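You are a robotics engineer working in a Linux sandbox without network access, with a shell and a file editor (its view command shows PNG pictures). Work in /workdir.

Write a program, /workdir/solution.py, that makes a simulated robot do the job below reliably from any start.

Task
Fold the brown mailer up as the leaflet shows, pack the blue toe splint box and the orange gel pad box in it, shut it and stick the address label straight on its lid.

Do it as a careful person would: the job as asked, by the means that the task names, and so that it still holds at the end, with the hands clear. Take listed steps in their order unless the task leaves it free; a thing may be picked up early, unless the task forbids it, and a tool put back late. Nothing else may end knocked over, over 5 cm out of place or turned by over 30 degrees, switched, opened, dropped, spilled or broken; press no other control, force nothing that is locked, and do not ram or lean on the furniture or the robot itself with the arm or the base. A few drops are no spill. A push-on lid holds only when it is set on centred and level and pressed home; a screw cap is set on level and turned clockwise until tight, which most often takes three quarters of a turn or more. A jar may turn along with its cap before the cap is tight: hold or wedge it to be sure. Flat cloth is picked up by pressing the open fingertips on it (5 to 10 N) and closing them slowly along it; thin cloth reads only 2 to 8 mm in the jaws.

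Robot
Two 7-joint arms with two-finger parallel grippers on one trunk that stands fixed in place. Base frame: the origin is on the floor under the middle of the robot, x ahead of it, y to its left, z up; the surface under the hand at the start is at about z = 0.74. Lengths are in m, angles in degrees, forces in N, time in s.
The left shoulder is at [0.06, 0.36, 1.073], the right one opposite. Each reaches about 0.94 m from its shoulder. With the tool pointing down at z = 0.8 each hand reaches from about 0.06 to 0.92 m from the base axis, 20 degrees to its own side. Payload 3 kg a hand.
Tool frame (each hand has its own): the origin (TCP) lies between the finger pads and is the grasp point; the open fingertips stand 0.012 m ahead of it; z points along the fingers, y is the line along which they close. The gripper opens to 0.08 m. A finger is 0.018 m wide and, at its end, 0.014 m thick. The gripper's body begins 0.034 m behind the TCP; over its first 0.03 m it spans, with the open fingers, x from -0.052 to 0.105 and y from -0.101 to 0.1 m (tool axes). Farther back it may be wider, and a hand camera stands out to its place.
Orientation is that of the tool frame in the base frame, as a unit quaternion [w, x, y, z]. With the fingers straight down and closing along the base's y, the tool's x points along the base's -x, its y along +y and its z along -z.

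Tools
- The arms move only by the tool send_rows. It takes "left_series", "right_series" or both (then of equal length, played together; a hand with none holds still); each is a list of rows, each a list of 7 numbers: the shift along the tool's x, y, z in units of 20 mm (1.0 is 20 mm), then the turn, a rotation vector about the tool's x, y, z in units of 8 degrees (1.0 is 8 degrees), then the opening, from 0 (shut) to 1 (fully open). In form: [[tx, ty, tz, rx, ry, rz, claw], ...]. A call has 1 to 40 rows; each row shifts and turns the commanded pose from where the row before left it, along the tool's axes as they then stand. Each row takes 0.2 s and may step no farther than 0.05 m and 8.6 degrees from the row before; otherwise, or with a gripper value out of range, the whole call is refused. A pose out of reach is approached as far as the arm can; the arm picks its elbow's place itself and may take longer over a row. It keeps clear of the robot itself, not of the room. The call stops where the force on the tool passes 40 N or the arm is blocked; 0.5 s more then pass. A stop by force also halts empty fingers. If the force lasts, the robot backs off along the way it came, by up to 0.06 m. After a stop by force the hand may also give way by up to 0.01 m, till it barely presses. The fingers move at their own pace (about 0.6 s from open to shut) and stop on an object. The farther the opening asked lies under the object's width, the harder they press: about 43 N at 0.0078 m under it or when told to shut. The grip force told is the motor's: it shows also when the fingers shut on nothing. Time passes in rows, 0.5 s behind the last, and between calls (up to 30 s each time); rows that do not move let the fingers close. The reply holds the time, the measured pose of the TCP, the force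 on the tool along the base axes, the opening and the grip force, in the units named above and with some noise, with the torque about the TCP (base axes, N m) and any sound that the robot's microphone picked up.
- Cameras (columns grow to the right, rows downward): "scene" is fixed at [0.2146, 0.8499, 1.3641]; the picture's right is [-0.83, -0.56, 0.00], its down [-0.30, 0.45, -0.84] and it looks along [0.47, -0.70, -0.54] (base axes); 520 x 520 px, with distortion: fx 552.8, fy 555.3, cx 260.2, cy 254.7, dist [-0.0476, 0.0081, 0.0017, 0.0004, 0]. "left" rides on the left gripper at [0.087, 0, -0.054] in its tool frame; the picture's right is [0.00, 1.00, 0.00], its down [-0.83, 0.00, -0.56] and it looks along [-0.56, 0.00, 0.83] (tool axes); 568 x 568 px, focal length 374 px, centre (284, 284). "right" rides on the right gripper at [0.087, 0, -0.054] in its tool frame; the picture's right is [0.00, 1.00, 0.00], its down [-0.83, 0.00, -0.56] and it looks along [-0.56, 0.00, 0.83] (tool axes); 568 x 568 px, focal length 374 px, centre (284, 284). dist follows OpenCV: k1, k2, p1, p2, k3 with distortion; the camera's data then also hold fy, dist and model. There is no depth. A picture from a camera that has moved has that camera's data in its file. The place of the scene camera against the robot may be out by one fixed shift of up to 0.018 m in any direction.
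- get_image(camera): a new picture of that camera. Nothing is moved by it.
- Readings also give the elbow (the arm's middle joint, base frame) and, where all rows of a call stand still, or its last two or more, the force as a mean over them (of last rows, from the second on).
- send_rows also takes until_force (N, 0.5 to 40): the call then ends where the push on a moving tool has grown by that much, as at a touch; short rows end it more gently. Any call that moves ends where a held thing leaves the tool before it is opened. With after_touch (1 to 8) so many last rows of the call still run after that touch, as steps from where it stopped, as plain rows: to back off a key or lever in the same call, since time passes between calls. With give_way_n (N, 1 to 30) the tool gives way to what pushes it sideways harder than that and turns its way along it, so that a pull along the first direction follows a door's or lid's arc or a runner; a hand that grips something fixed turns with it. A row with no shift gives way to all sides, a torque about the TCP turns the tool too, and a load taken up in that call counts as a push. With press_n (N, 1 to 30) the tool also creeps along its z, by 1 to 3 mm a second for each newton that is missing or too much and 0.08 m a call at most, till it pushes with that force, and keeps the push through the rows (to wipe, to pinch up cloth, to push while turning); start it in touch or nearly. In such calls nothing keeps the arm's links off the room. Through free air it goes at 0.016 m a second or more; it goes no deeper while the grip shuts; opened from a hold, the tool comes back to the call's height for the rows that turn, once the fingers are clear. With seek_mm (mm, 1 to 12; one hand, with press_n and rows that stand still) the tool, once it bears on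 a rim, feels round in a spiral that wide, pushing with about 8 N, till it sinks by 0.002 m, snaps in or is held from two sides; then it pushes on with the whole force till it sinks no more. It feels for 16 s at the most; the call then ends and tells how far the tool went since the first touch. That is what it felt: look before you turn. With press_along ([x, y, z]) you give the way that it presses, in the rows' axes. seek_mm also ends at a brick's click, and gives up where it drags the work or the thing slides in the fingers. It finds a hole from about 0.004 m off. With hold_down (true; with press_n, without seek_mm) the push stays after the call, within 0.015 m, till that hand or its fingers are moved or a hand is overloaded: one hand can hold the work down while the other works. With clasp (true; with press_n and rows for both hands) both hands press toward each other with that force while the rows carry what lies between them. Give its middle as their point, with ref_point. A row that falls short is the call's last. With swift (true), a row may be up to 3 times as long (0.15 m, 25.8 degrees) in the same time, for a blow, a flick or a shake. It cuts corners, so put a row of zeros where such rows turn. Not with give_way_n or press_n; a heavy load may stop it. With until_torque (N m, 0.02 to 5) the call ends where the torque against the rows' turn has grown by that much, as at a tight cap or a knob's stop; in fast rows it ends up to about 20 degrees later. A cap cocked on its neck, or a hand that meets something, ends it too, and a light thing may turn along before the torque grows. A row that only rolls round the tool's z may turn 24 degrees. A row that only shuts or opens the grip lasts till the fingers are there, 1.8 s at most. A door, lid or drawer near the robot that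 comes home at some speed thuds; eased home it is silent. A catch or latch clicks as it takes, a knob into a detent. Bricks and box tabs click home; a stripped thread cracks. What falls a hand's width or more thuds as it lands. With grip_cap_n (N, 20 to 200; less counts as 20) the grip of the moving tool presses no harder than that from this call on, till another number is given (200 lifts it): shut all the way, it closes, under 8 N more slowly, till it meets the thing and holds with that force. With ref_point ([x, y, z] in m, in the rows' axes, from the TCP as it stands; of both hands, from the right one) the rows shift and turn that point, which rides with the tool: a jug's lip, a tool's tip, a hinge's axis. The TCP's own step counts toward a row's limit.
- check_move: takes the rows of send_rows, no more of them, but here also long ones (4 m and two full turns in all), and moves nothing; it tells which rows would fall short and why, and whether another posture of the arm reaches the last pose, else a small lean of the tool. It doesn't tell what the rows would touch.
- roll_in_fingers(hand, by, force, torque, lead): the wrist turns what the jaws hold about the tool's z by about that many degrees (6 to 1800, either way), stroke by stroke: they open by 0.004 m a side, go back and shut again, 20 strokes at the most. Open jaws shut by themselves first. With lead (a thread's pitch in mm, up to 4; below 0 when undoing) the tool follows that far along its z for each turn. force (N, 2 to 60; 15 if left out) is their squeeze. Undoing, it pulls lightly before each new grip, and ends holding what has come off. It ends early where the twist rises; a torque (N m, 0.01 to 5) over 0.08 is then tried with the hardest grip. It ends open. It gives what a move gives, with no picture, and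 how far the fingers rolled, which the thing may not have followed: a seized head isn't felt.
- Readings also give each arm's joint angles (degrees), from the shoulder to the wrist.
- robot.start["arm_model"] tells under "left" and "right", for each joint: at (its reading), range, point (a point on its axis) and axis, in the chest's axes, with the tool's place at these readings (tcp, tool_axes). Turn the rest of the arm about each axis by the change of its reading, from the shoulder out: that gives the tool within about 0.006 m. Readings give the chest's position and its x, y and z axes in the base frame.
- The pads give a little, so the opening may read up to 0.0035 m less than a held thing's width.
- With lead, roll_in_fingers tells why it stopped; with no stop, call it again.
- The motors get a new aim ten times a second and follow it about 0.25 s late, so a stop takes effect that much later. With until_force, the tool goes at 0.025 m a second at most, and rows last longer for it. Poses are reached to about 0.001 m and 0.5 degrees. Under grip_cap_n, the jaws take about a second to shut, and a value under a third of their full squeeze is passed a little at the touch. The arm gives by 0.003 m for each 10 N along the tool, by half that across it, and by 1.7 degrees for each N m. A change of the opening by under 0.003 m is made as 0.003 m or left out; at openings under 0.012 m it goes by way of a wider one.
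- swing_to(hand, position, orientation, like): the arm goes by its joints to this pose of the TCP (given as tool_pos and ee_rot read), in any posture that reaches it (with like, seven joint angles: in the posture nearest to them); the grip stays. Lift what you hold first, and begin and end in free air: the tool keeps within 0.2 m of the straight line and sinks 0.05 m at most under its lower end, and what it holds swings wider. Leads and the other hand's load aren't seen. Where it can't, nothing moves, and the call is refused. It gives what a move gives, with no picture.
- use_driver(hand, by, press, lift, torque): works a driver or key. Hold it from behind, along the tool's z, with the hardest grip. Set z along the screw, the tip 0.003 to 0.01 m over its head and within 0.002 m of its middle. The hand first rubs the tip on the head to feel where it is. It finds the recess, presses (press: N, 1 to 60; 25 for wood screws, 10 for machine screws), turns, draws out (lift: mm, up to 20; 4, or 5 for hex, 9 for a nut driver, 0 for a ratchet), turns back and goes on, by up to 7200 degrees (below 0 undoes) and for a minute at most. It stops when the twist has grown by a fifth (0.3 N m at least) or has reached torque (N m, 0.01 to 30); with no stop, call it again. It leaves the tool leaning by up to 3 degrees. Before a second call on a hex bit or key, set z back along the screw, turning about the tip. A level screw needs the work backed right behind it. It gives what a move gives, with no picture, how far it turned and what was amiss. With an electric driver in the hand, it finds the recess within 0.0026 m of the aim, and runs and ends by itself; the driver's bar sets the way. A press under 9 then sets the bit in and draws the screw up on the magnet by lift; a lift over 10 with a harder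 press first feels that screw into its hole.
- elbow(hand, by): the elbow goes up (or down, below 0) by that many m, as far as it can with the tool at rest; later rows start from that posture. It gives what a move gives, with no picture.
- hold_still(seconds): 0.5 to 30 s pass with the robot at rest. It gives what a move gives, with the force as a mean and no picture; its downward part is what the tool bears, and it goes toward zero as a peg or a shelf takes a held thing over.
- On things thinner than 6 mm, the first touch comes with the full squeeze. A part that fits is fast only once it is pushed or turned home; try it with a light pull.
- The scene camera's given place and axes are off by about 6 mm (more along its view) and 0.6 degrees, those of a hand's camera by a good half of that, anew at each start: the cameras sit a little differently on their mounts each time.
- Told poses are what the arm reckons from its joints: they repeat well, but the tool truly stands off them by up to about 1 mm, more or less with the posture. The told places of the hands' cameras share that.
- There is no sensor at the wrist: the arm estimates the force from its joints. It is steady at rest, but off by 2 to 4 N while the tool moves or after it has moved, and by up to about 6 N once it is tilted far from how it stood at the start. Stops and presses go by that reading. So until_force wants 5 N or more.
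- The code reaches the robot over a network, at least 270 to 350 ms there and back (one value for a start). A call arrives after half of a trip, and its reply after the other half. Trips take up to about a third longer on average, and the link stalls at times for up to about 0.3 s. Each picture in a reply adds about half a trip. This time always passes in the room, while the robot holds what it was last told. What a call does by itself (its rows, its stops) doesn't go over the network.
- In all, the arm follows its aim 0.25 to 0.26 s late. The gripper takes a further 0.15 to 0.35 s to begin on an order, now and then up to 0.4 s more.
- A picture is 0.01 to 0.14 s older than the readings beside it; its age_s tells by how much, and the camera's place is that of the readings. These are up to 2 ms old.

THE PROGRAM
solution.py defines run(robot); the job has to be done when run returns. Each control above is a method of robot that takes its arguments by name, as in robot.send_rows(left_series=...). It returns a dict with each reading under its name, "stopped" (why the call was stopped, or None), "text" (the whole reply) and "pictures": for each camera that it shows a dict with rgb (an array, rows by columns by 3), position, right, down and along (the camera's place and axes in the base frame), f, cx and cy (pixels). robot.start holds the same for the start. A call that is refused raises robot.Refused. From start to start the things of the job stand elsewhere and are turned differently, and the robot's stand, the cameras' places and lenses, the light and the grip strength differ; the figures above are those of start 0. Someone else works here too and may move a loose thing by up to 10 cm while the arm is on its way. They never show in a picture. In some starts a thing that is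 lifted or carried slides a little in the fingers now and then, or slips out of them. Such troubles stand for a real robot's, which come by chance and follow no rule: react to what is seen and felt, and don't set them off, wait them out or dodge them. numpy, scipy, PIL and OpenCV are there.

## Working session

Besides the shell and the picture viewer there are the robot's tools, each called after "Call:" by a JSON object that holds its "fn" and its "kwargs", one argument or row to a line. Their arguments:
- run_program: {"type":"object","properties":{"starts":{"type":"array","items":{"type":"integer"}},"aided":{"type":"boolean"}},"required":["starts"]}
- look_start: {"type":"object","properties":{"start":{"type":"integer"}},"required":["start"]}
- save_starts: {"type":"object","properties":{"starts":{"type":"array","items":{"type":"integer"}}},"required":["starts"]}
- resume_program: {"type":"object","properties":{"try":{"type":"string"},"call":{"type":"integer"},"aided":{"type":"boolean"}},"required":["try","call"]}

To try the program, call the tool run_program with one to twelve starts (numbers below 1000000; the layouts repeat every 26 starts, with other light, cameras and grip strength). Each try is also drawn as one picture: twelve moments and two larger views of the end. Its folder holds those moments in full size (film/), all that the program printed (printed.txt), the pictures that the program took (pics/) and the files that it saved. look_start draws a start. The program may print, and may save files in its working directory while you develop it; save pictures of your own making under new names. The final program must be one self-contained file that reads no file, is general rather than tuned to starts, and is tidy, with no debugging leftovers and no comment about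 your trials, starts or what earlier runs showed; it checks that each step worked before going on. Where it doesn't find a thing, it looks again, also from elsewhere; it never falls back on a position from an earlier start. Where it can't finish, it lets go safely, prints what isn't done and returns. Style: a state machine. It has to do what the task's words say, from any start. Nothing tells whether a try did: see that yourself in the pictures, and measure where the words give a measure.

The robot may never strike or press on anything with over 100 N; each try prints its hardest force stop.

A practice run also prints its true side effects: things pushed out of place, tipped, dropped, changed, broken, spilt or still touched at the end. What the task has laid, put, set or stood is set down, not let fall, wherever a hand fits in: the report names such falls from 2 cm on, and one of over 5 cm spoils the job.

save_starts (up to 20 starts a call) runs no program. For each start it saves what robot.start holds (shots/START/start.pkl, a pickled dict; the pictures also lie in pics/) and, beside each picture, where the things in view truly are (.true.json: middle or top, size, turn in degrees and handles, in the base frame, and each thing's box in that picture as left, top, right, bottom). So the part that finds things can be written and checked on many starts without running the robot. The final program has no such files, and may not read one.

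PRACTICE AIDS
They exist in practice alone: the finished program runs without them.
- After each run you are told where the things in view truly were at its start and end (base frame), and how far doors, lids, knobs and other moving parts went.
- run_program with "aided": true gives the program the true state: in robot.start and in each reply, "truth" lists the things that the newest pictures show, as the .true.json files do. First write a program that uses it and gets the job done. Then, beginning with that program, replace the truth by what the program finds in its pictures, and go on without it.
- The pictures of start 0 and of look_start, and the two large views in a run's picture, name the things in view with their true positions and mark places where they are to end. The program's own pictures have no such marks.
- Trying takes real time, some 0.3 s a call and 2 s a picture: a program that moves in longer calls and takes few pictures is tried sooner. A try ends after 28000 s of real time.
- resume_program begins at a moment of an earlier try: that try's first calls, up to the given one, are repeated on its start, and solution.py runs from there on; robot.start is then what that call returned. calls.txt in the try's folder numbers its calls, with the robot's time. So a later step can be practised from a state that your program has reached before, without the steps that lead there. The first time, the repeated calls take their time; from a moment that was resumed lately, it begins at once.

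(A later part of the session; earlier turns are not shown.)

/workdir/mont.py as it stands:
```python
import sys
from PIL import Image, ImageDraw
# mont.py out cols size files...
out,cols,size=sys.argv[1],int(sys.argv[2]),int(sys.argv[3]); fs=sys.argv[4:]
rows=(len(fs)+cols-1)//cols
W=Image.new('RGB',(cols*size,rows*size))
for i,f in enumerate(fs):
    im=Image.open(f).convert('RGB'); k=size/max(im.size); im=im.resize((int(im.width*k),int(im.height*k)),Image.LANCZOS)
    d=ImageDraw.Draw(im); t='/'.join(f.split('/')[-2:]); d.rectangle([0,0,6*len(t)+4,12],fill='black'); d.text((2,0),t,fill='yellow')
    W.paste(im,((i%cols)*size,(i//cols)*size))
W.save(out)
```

View /workdir/tmp/a.png

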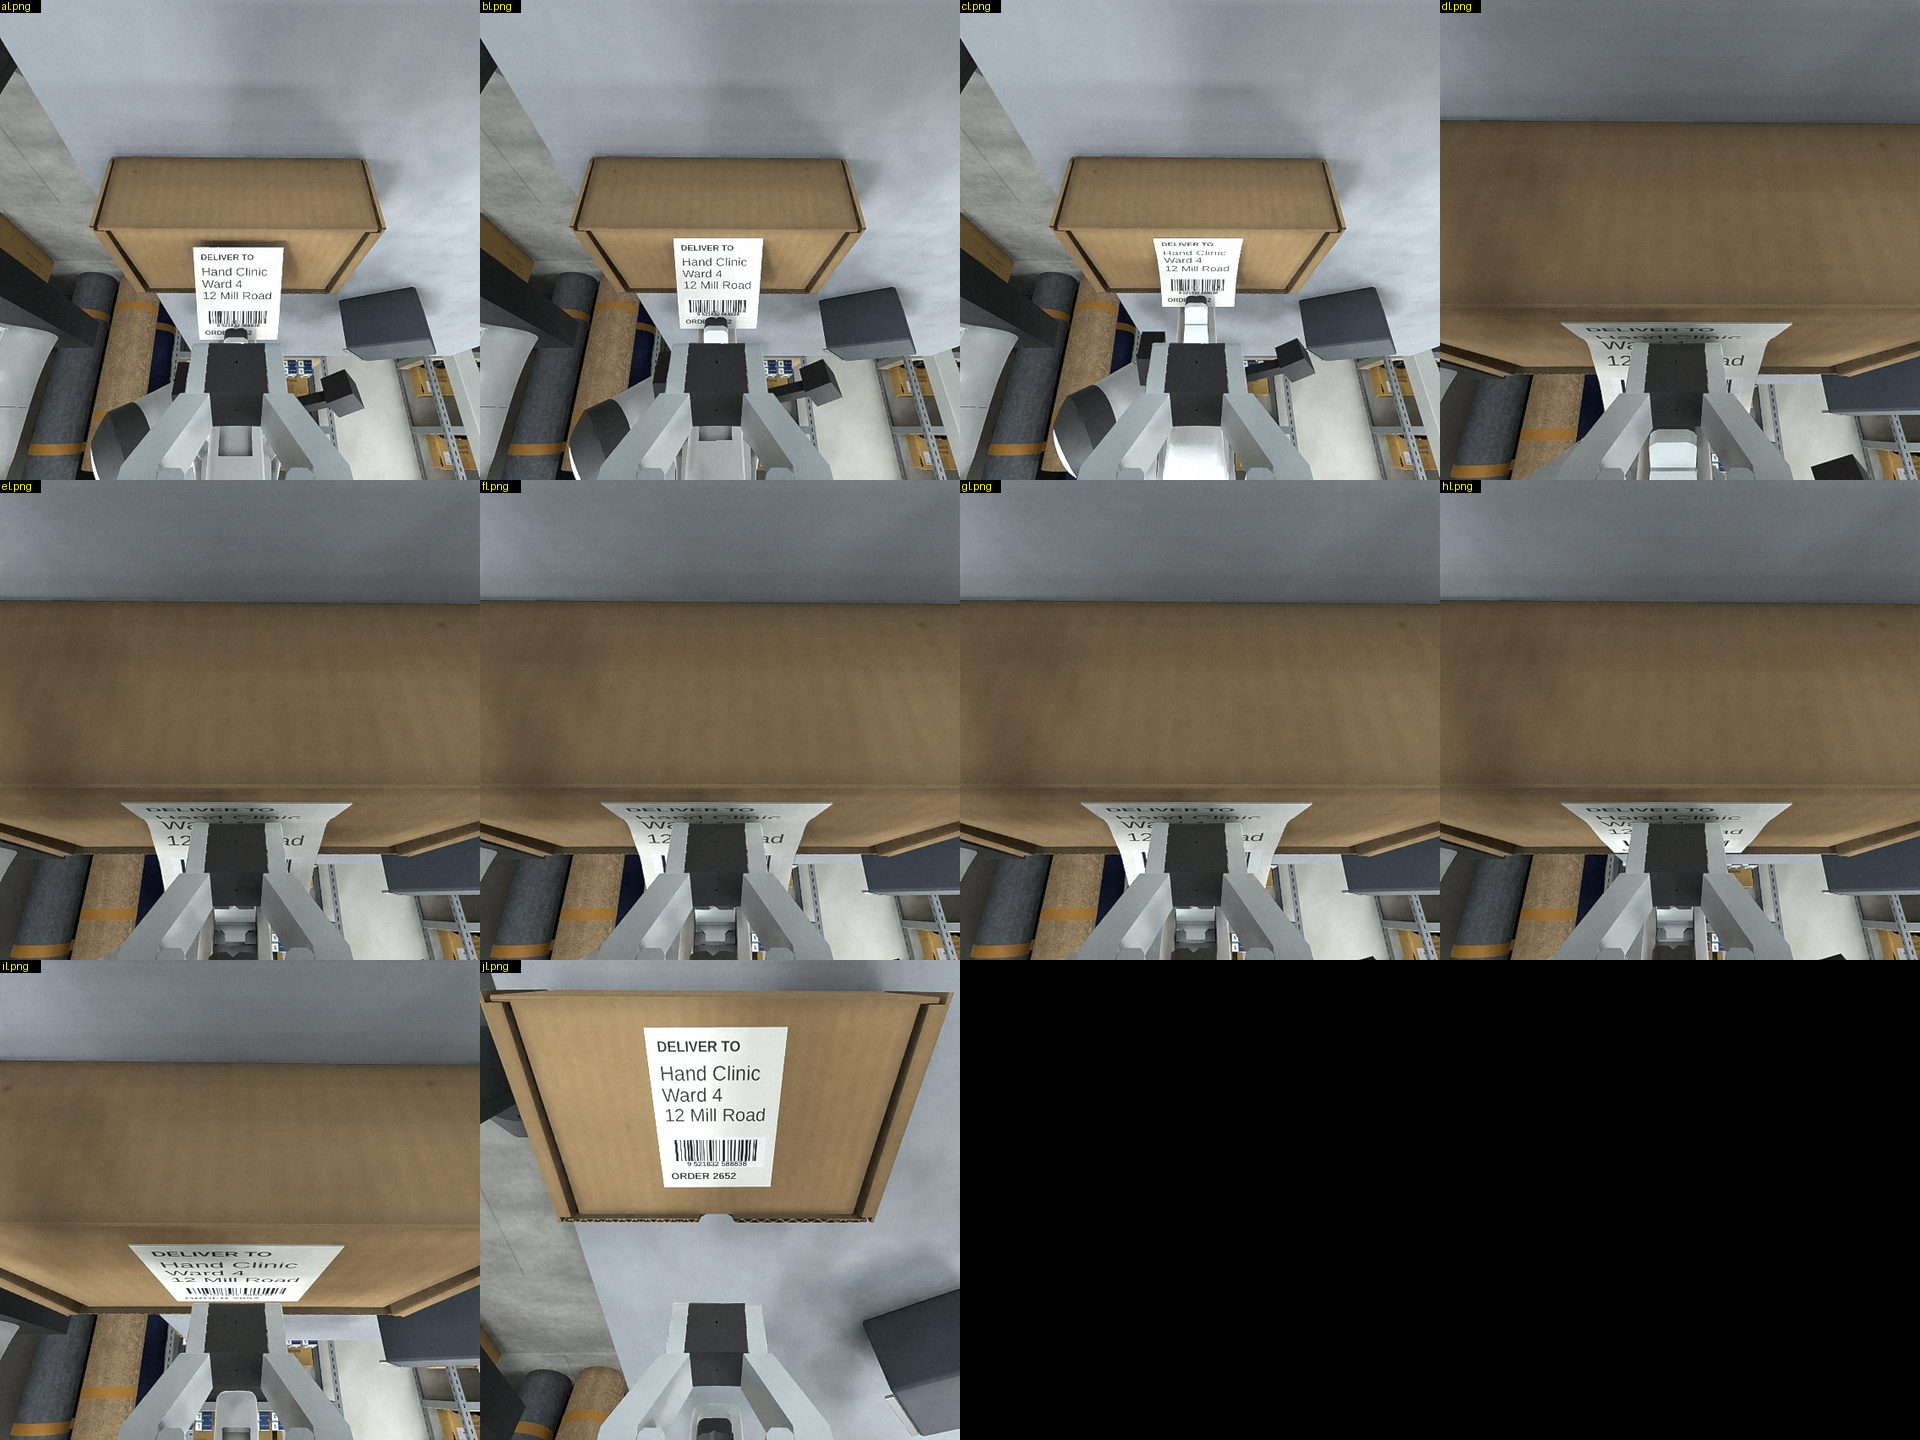

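View /workdir/runs/065_start9/film.png

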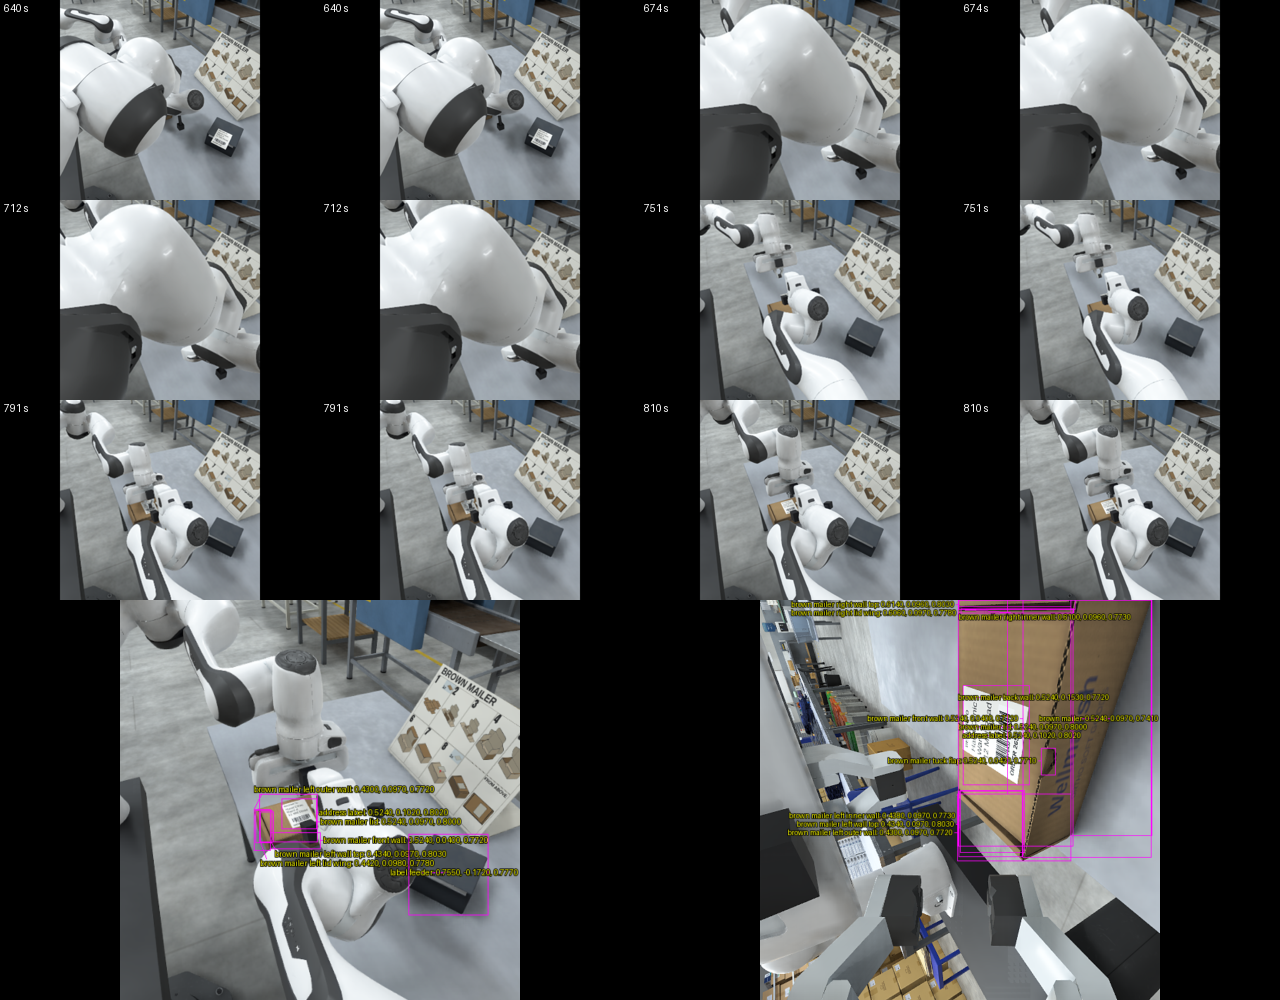

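```bash
cd /workdir && cp ops.py tmp/ops_start9_ok.py && python3 mont.py tmp/a.png 5 380 $(for i in 0 1 2 3 4 5 6 7 8 9 10 11 12; do ls shots/$i/pics/*scene.png; done) && python3 mont.py tmp/b.png 7 270 $(for i in 0 1 2 3 4 5 6 7 8 9 10 11 12; do ls shots/$i/pics/*left.png shots/$i/pics/*right.png; done); python3 -c "
import pickle,numpy as np
np.set_printoptions(precision=3,suppress=True)
for i in range(13):
    s=pickle.load(open(f'shots/{i}/start.pkl','rb')); P=s['pictures']
    print(i,np.array(s['left_tool_pos']),np.array(s['right_tool_pos']),[(k,round(p['f']),p['cx'],p['cy'],'dist' in p,p['rgb'].shape[:2]) for k,p in P.items()])
"
```

```text
0 [0.424 0.333 1.052] [ 0.668 -0.149  1.029] [('scene', 553, 260.2, 254.7, True, (520, 520)), ('right', 374, 284.0, 284.0, False, (568, 568)), ('left', 374, 284.0, 284.0, False, (568, 568))]
1 [0.456 0.492 0.992] [0.533 0.001 1.054] [('scene', 658, 260.2, 254.7, True, (520, 520)), ('right', 374, 284.0, 284.0, False, (568, 568)), ('left', 374, 284.0, 284.0, False, (568, 568))]
2 [0.49  0.416 0.99 ] [ 0.65  -0.034  1.022] [('scene', 658, 260.2, 254.7, True, (520, 520)), ('right', 374, 284.0, 284.0, False, (568, 568)), ('left', 374, 284.0, 284.0, False, (568, 568))]
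3 [0.512 0.23  0.979] [ 0.669 -0.155  1.016] [('scene', 458, 260.2, 254.7, True, (520, 520)), ('right', 374, 284.0, 284.0, False, (568, 568)), ('left', 374, 284.0, 284.0, False, (568, 568))]
4 [0.494 0.175 1.01 ] [ 0.514 -0.225  1.015] [('scene', 634, 260.2, 254.7, True, (520, 520)), ('right', 374, 284.0, 284.0, False, (568, 568)), ('left', 374, 284.0, 284.0, False, (568, 568))]
5 [0.399 0.336 1.026] [ 0.53  -0.126  0.978] [('scene', 658, 260.2, 254.7, True, (520, 520)), ('right', 374, 284.0, 284.0, False, (568, 568)), ('left', 374, 284.0, 284.0, False, (568, 568))]
6 [0.488 0.328 1.031] [ 0.552 -0.175  1.007] [('scene', 658, 260.2, 254.7, True, (520, 520)), ('right', 374, 284.0, 284.0, False, (568, 568)), ('left', 374, 284.0, 284.0, False, (568, 568))]
7 [0.556 0.271 1.048] [ 0.636 -0.123  1.006] [('scene', 411, 260.2, 254.7, True, (520, 520)), ('right', 374, 284.0, 284.0, False, (568, 568)), ('left', 374, 284.0, 284.0, False, (568, 568))]
8 [0.484 0.37  1.032] [ 0.595 -0.141  1.084] [('scene', 658, 260.2, 254.7, True, (520, 520)), ('right', 374, 284.0, 284.0, False, (568, 568)), ('left', 374, 284.0, 284.0, False, (568, 568))]
9 [0.514 0.401 1.002] [ 0.613 -0.021  1.061] [('scene', 473, 260.2, 254.7, True, (520, 520)), ('right', 374, 284.0, 284.0, False, (568, 568)), ('left', 374, 284.0, 284.0, False, (568, 568))]
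10 [0.543 0.386 1.077] [ 0.409 -0.036  1.049] [('scene', 421, 260.2, 254.7, True, (520, 520)), ('right', 374, 284.0, 284.0, False, (568, 568)), ('left', 374, 284.0, 284.0, False, (568, 568))]
11 [0.497 0.417 1.032] [ 0.408 -0.051  1.059] [('scene', 658, 260.2, 254.7, True, (520, 520)), ('right', 374, 284.0, 284.0, False, (568, 568)), ('left', 374, 284.0, 284.0, False, (568, 568))]
12 [0.49  0.271 1.028] [ 0.606 -0.164  1.059] [('scene', 429, 260.2, 254.7, True, (520, 520)), ('right', 374, 284.0, 284.0, False, (568, 568)), ('left', 374, 284.0, 284.0, False, (568, 568))]
```

View /workdir/tmp/a.png

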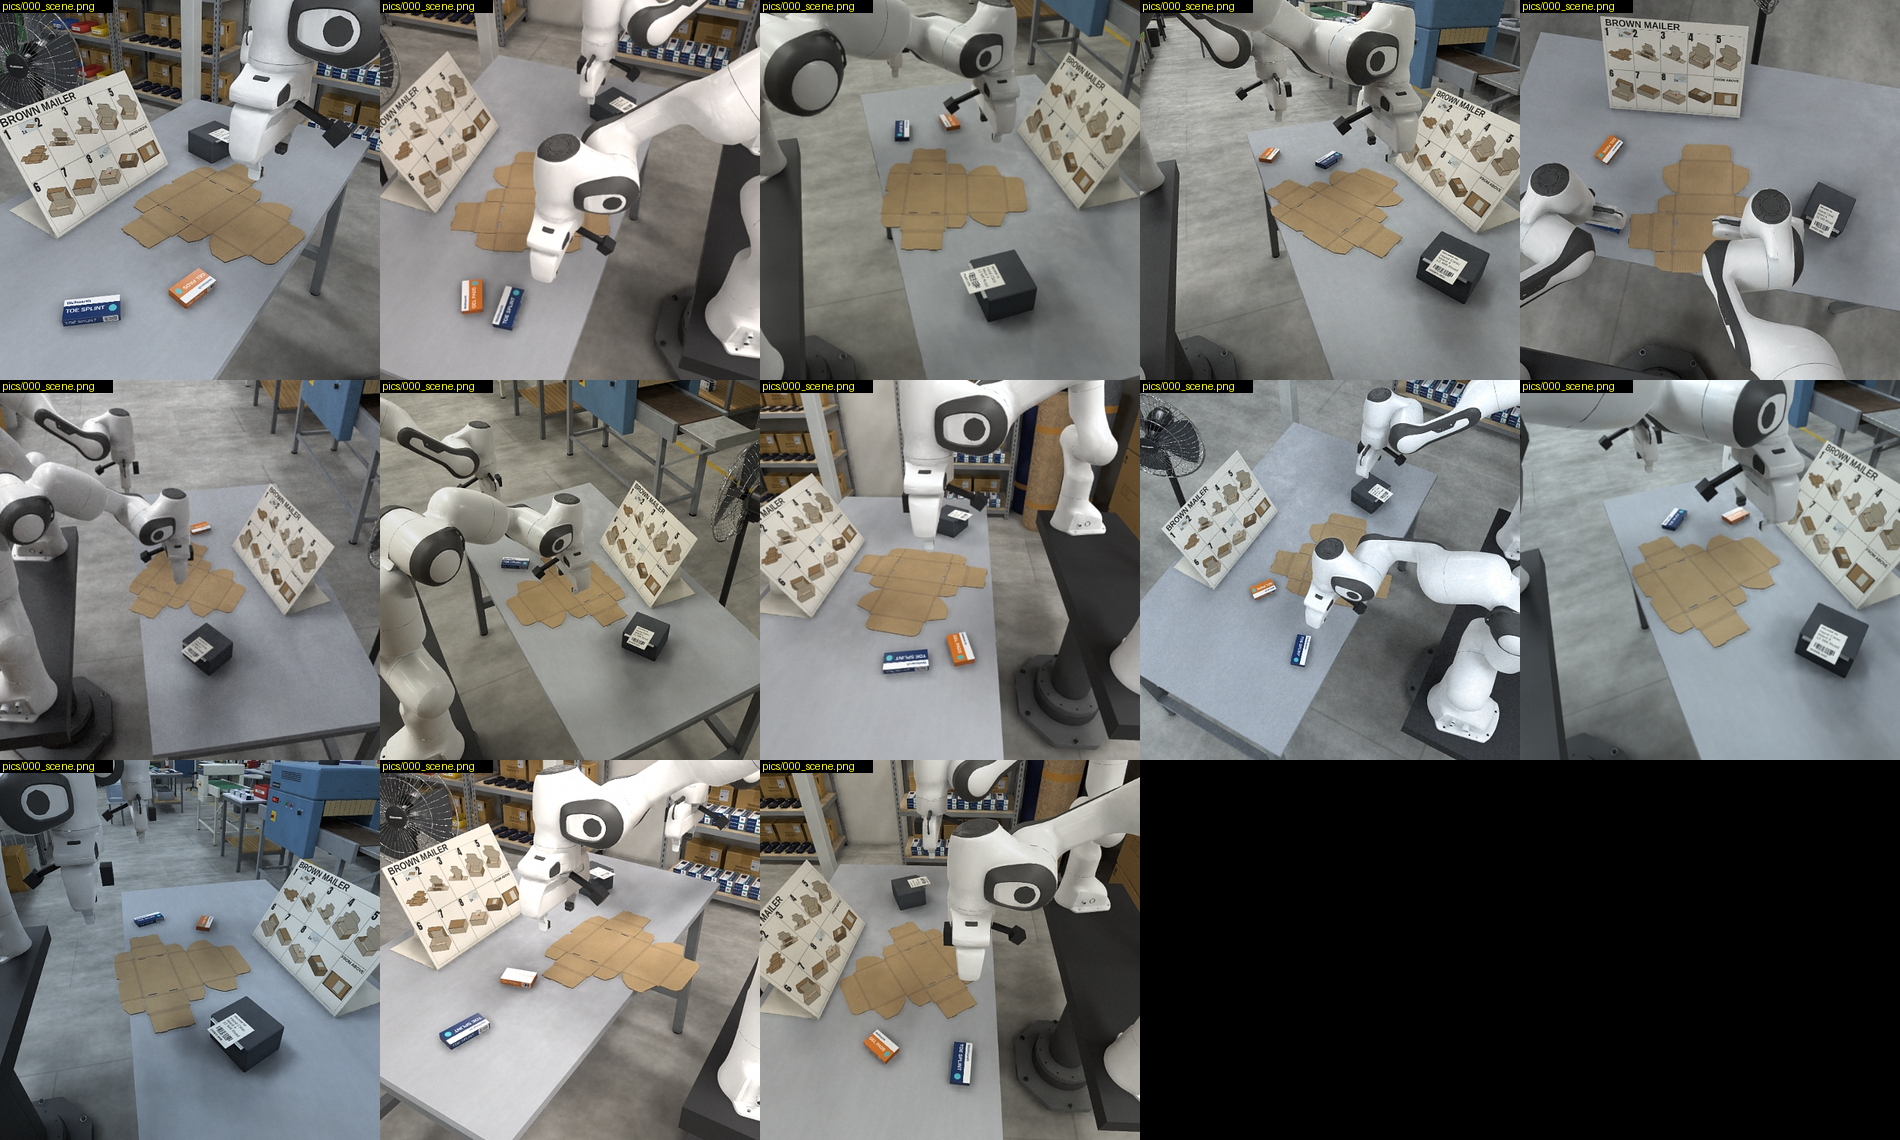

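View /workdir/tmp/b.png

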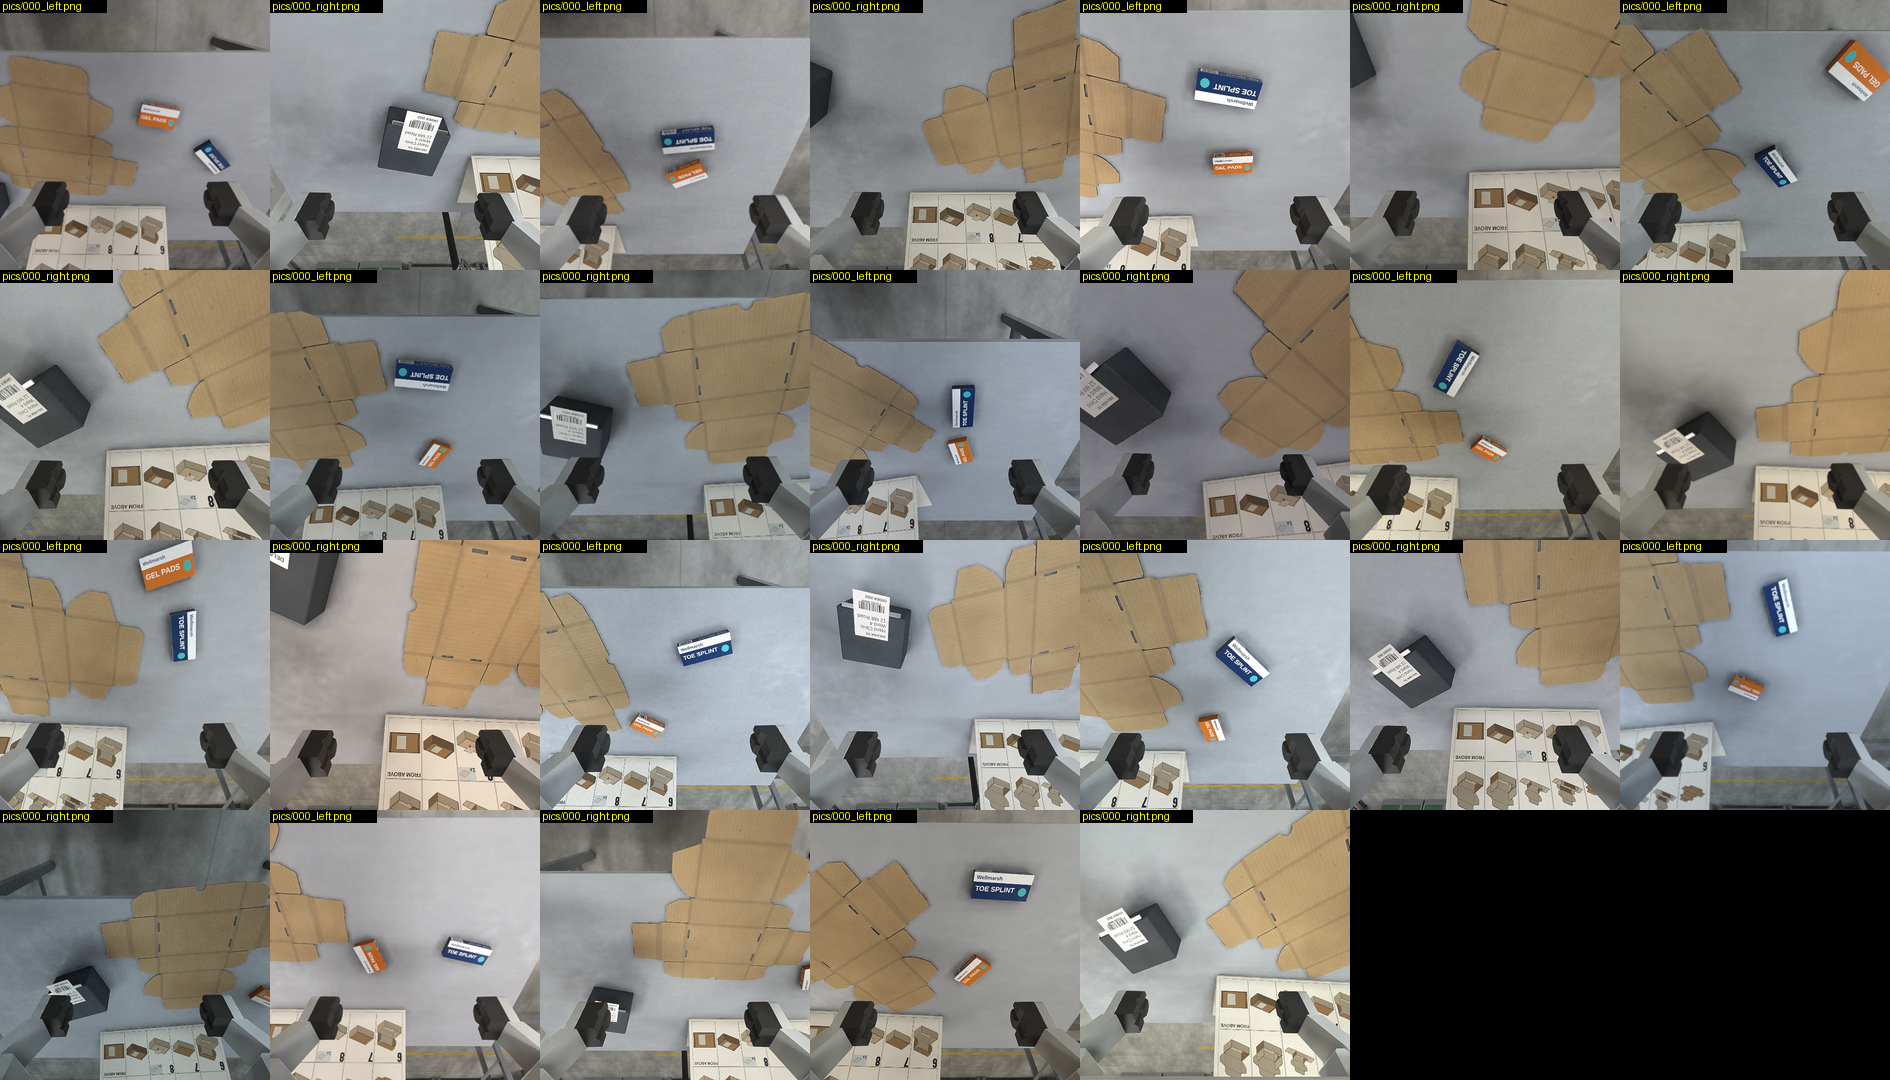

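```bash
cd /workdir && ls && cat core.py
```

```text
__pycache__
core.py
d1.py
d2.py
d3.py
d4.py
d5.py
d6.py
d7.py
geom.py
last.sh
lib.py
mont.py
ops.py
pics
rect.py
runs
shots
solution.py
start0
tmp
import numpy as np, cv2, pickle
from scipy.spatial.transform import Rotation as Rot
from lib import log, angs, tr
TABLE=0.74
HANDS=('left','right')
UP=np.array([0,0,1.])
DOWN=np.diag([-1.,1,-1])
def unit(v):
    v=np.asarray(v,float); return v/np.linalg.norm(v)
def turn(rv): return Rot.from_rotvec(np.radians(rv)).as_matrix()
def wrap(a,mid=0): return (a-mid+180)%360-180+mid
def cs(a): return np.array([np.cos(np.radians(a)),np.sin(np.radians(a))])
def attitude(spin,lean):
    return turn([-lean[1],lean[0],0])@turn([0,0,spin])@DOWN
def spin_lean(R):
    b=-R[:,2]; n=np.hypot(b[0],b[1]); lean=b[:2]/max(n,1e-9)*np.degrees(np.arctan2(n,b[2]))
    x=turn([lean[1],-lean[0],0])@R[:,0]
    return np.degrees(np.arctan2(-x[1],-x[0])),lean
SPIN_MID={'left':-60,'right':60}
class Halt(Exception): pass
class Pose:
    """fingertip point, spin, lean, gap (mm)"""
    def __init__(s,tip,spin,lean=(0,0),gap=0): s.tip=np.array(tip,float); s.spin=spin; s.lean=np.array(lean,float); s.gap=gap; s.R=attitude(spin,s.lean); s.p=s.tip-0.012*s.R[:,2]
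    def but(s,tip=None,spin=None,lean=None,gap=None,up=0):
        return Pose((s.tip if tip is None else np.asarray(tip))+UP*up,s.spin if spin is None else spin,s.lean if lean is None else lean,s.gap if gap is None else gap)
    def t(s): return (s.p,s.R,s.gap/80)
def between(a,b,step=0.03,swing=8,n=None):
    ang=np.hypot(b.spin-a.spin,np.linalg.norm(b.lean-a.lean))
    n=n or max(1,int(np.ceil(max(np.linalg.norm(b.tip-a.tip)/step,ang/swing))))
    return [Pose(a.tip+(b.tip-a.tip)*k,a.spin+(b.spin-a.spin)*k,a.lean+(b.lean-a.lean)*k,a.gap+(b.gap-a.gap)*k) for k in np.arange(1,n+1)/n]
class Frame:
    def __init__(s,c,yaw,side=1):
        s.c=np.array([c[0],c[1],TABLE]); s.yaw=yaw; s.side=side; s.R=turn([0,0,yaw])@np.diag([side,1.,1])
    def at(s,u,v,w=0): return s.c+s.R@np.array([u,v,w])/1000
    def of(s,p): return s.R.T@(p-s.c)*1000
    def mirrored(s,side): return Frame(s.c,s.yaw,side)
    def pose(s,tip,cam,lean=(0,0),gap=0,edge=(0,0,0)):
        """cam: azimuth of the camera side; edge: offset (tool x, mirrored tool y, tool z; mm) of the point that is put at tip"""
        x=s.R[:2,:2]@cs(cam); q=Pose(s.at(*tip),np.degrees(np.arctan2(-x[1],-x[0])),s.R[:2,:2]@np.array(lean,float),gap)
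        return q.but(q.tip-q.R@(np.array(edge)*[1,s.side,1])/1000)
class Arms:
    def __init__(s,robot):
        s.robot=robot; s.last=robot.start; s.aim={}; s.bearing=set(); s.heard=''
        for h in HANDS: s.aim[h]=s.measured(h)
    def measured(s,h):
        q=s.last[h+'_ee_rot']; R=Rot.from_quat([*q[1:],q[0]]).as_matrix(); spin,lean=spin_lean(R)
        return Pose(np.array(s.last[h+'_tool_pos'])+0.012*R[:,2],wrap(spin,s.aim[h].spin if h in s.aim else SPIN_MID[h]),lean,s.aim[h].gap if h in s.aim else (0 if s.last[h+'_grasp_force']>10 else s.last[h+'_opening']*1000))
    def force(s,h): return np.array(s.last[h+'_force'])
    def rows(s,h,path):
        a=s.aim[h]; out=[]
        for b in path:
            out.append([float(x) for x in (*(a.R.T@(b.p-a.p)/0.02),*(np.degrees(Rot.from_matrix(a.R.T@b.R).as_rotvec())/8),np.clip(b.gap/80,0,1))]); a=b
        return out
    def send(s,paths,**kw):
        paths={**{h:[s.aim[h]] for h in s.bearing},**paths}
        n=max(len(v) for v in paths.values())
        paths={h:list(v)+[v[-1]]*(n-len(v)) for h,v in paths.items()}
        for i in range(0,n,40):
            s.last=s.robot.send_rows(**{h+'_series':s.rows(h,v[i:i+40]) for h,v in paths.items()},**kw)
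            short=[k for k in s.last if 'reach' in k]; s.heard+=str(s.last.get('heard',''))
            for l in s.last['text'].split('\n'):
                if not l.startswith(('left_','right_','chest','time','stopp','stops so','left joints','right joints')): log('  TEXT',l[:200])
            for h,v in paths.items():
                s.aim[h]=v[i:i+40][-1]
                if short or s.last['stopped'] or 'press_n' in kw: s.aim[h]=s.measured(h)
            if short: raise Halt(short[0])
            if s.last['stopped']:
                log('STOP',s.last['stopped'][:90])
                if 'left the tool' in s.last['stopped']: return s.send({h:between(s.aim[h],v[-1],0.005) for h,v in paths.items()},**kw)
                if 'limit' in s.last['stopped'] or not('until_force' in kw): raise Halt(s.last['stopped'])
                return False
        return True
    def path(s,h,keys,step=0.03,swing=8,start=None):
        a=start or s.aim[h]; out=[]
        for b in keys if isinstance(keys,list) else [keys]:
            b=b.but(spin=wrap(b.spin,a.spin)); out+=between(a,b,step,swing); a=b
        return out
    def move(s,h,keys,step=0.03,swing=8,**kw): return s.send({h:s.path(h,keys,step,swing)},**kw)
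    def route(s,h,to,height):
        a=s.aim[h]; z=TABLE+height/1000; to=to.but(spin=wrap(to.spin,SPIN_MID[h]))
        a1=a.but(up=max(0,z-a.tip[2])); b1=to.but(up=max(0,z-to.tip[2]))
        out=between(a,a1,0.035) if a1.tip[2]>a.tip[2]+1e-4 else []
        out+=between(a1,b1,0.04)
        return out+(between(b1,to,0.025) if b1.tip[2]>to.tip[2]+1e-4 else [])
    def travel(s,height=60,**to):
        s.bearing-=set(to)
        for k in range(3):
            try: return s.send({h:s.route(h,q,height if k==0 else min(height,(s.aim[h].tip[2]-TABLE)*1000)) for h,q in to.items()})
            except Halt as e:
                if 'reach' not in str(e) or k==2: raise
    def press(s,h,force=20,gap=5):
        f0=s.force(h)[2]; s.bearing.add(h); s.move(h,s.aim[h].but(up=-(gap+force/3)/1000),step=0.006)
        for _ in range(2):
            miss=force-(s.force(h)[2]-f0)
            if abs(miss)<3: break
            s.move(h,s.aim[h].but(up=-miss/3000),step=0.006)
    def feel(s,h,to,force=12):
        if not s.move(h,to,step=0.005,until_force=force): raise Halt('met something')
    def lift(s,h,up=20):
        s.bearing.discard(h); s.move(h,s.aim[h].but(up=up/1000),step=0.012); s.sync(h)
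    def sync(s,h):
        m=s.measured(h)
        if np.linalg.norm(m.tip-s.aim[h].tip)>0.0012: log('  sync',h,np.round((m.tip-s.aim[h].tip)*1000,1)); s.aim[h]=m
    def grip(s,h,gap,**kw): s.send({h:[s.aim[h].but(gap=gap)]},**kw)
    def wait(s,t):
        s.last=s.robot.hold_still(seconds=t); s.heard+=str(s.last.get('heard',''))
        for l in s.last['text'].split('\n'):
            if not l.startswith(('left_','right_','chest','time','stopp','stops so','left joints','right joints')): log('  TEXT',l[:200])
    def stay(s,h,t): s.send({h:[s.aim[h]]*int(t/0.2)})
    def pic(s,cam,name=None):
        r=s.robot.get_image(camera=cam); p=r['pictures'][cam]; s.seen=r
        if name: pickle.dump((p,r.get('truth')),open(name+'.pkl','wb')); cv2.imwrite(name+'.png',p['rgb'][:,:,::-1])
        return p
def st(A,M,h,tag,keys=()):
    a=' '.join(x for x in angs(A.last).replace(', ',',').split() if x[0] in 'Myt' and x[:2]!='tu' or any(k in x for k in keys))
    log(tag,h[0],A.last['time'],np.round(M.of(A.measured(h).tip),1),'c',np.round(M.of(A.aim[h].tip),1),'F',np.round(M.R.T@A.force(h),1),'g',A.last[h+'_opening'],a)
```

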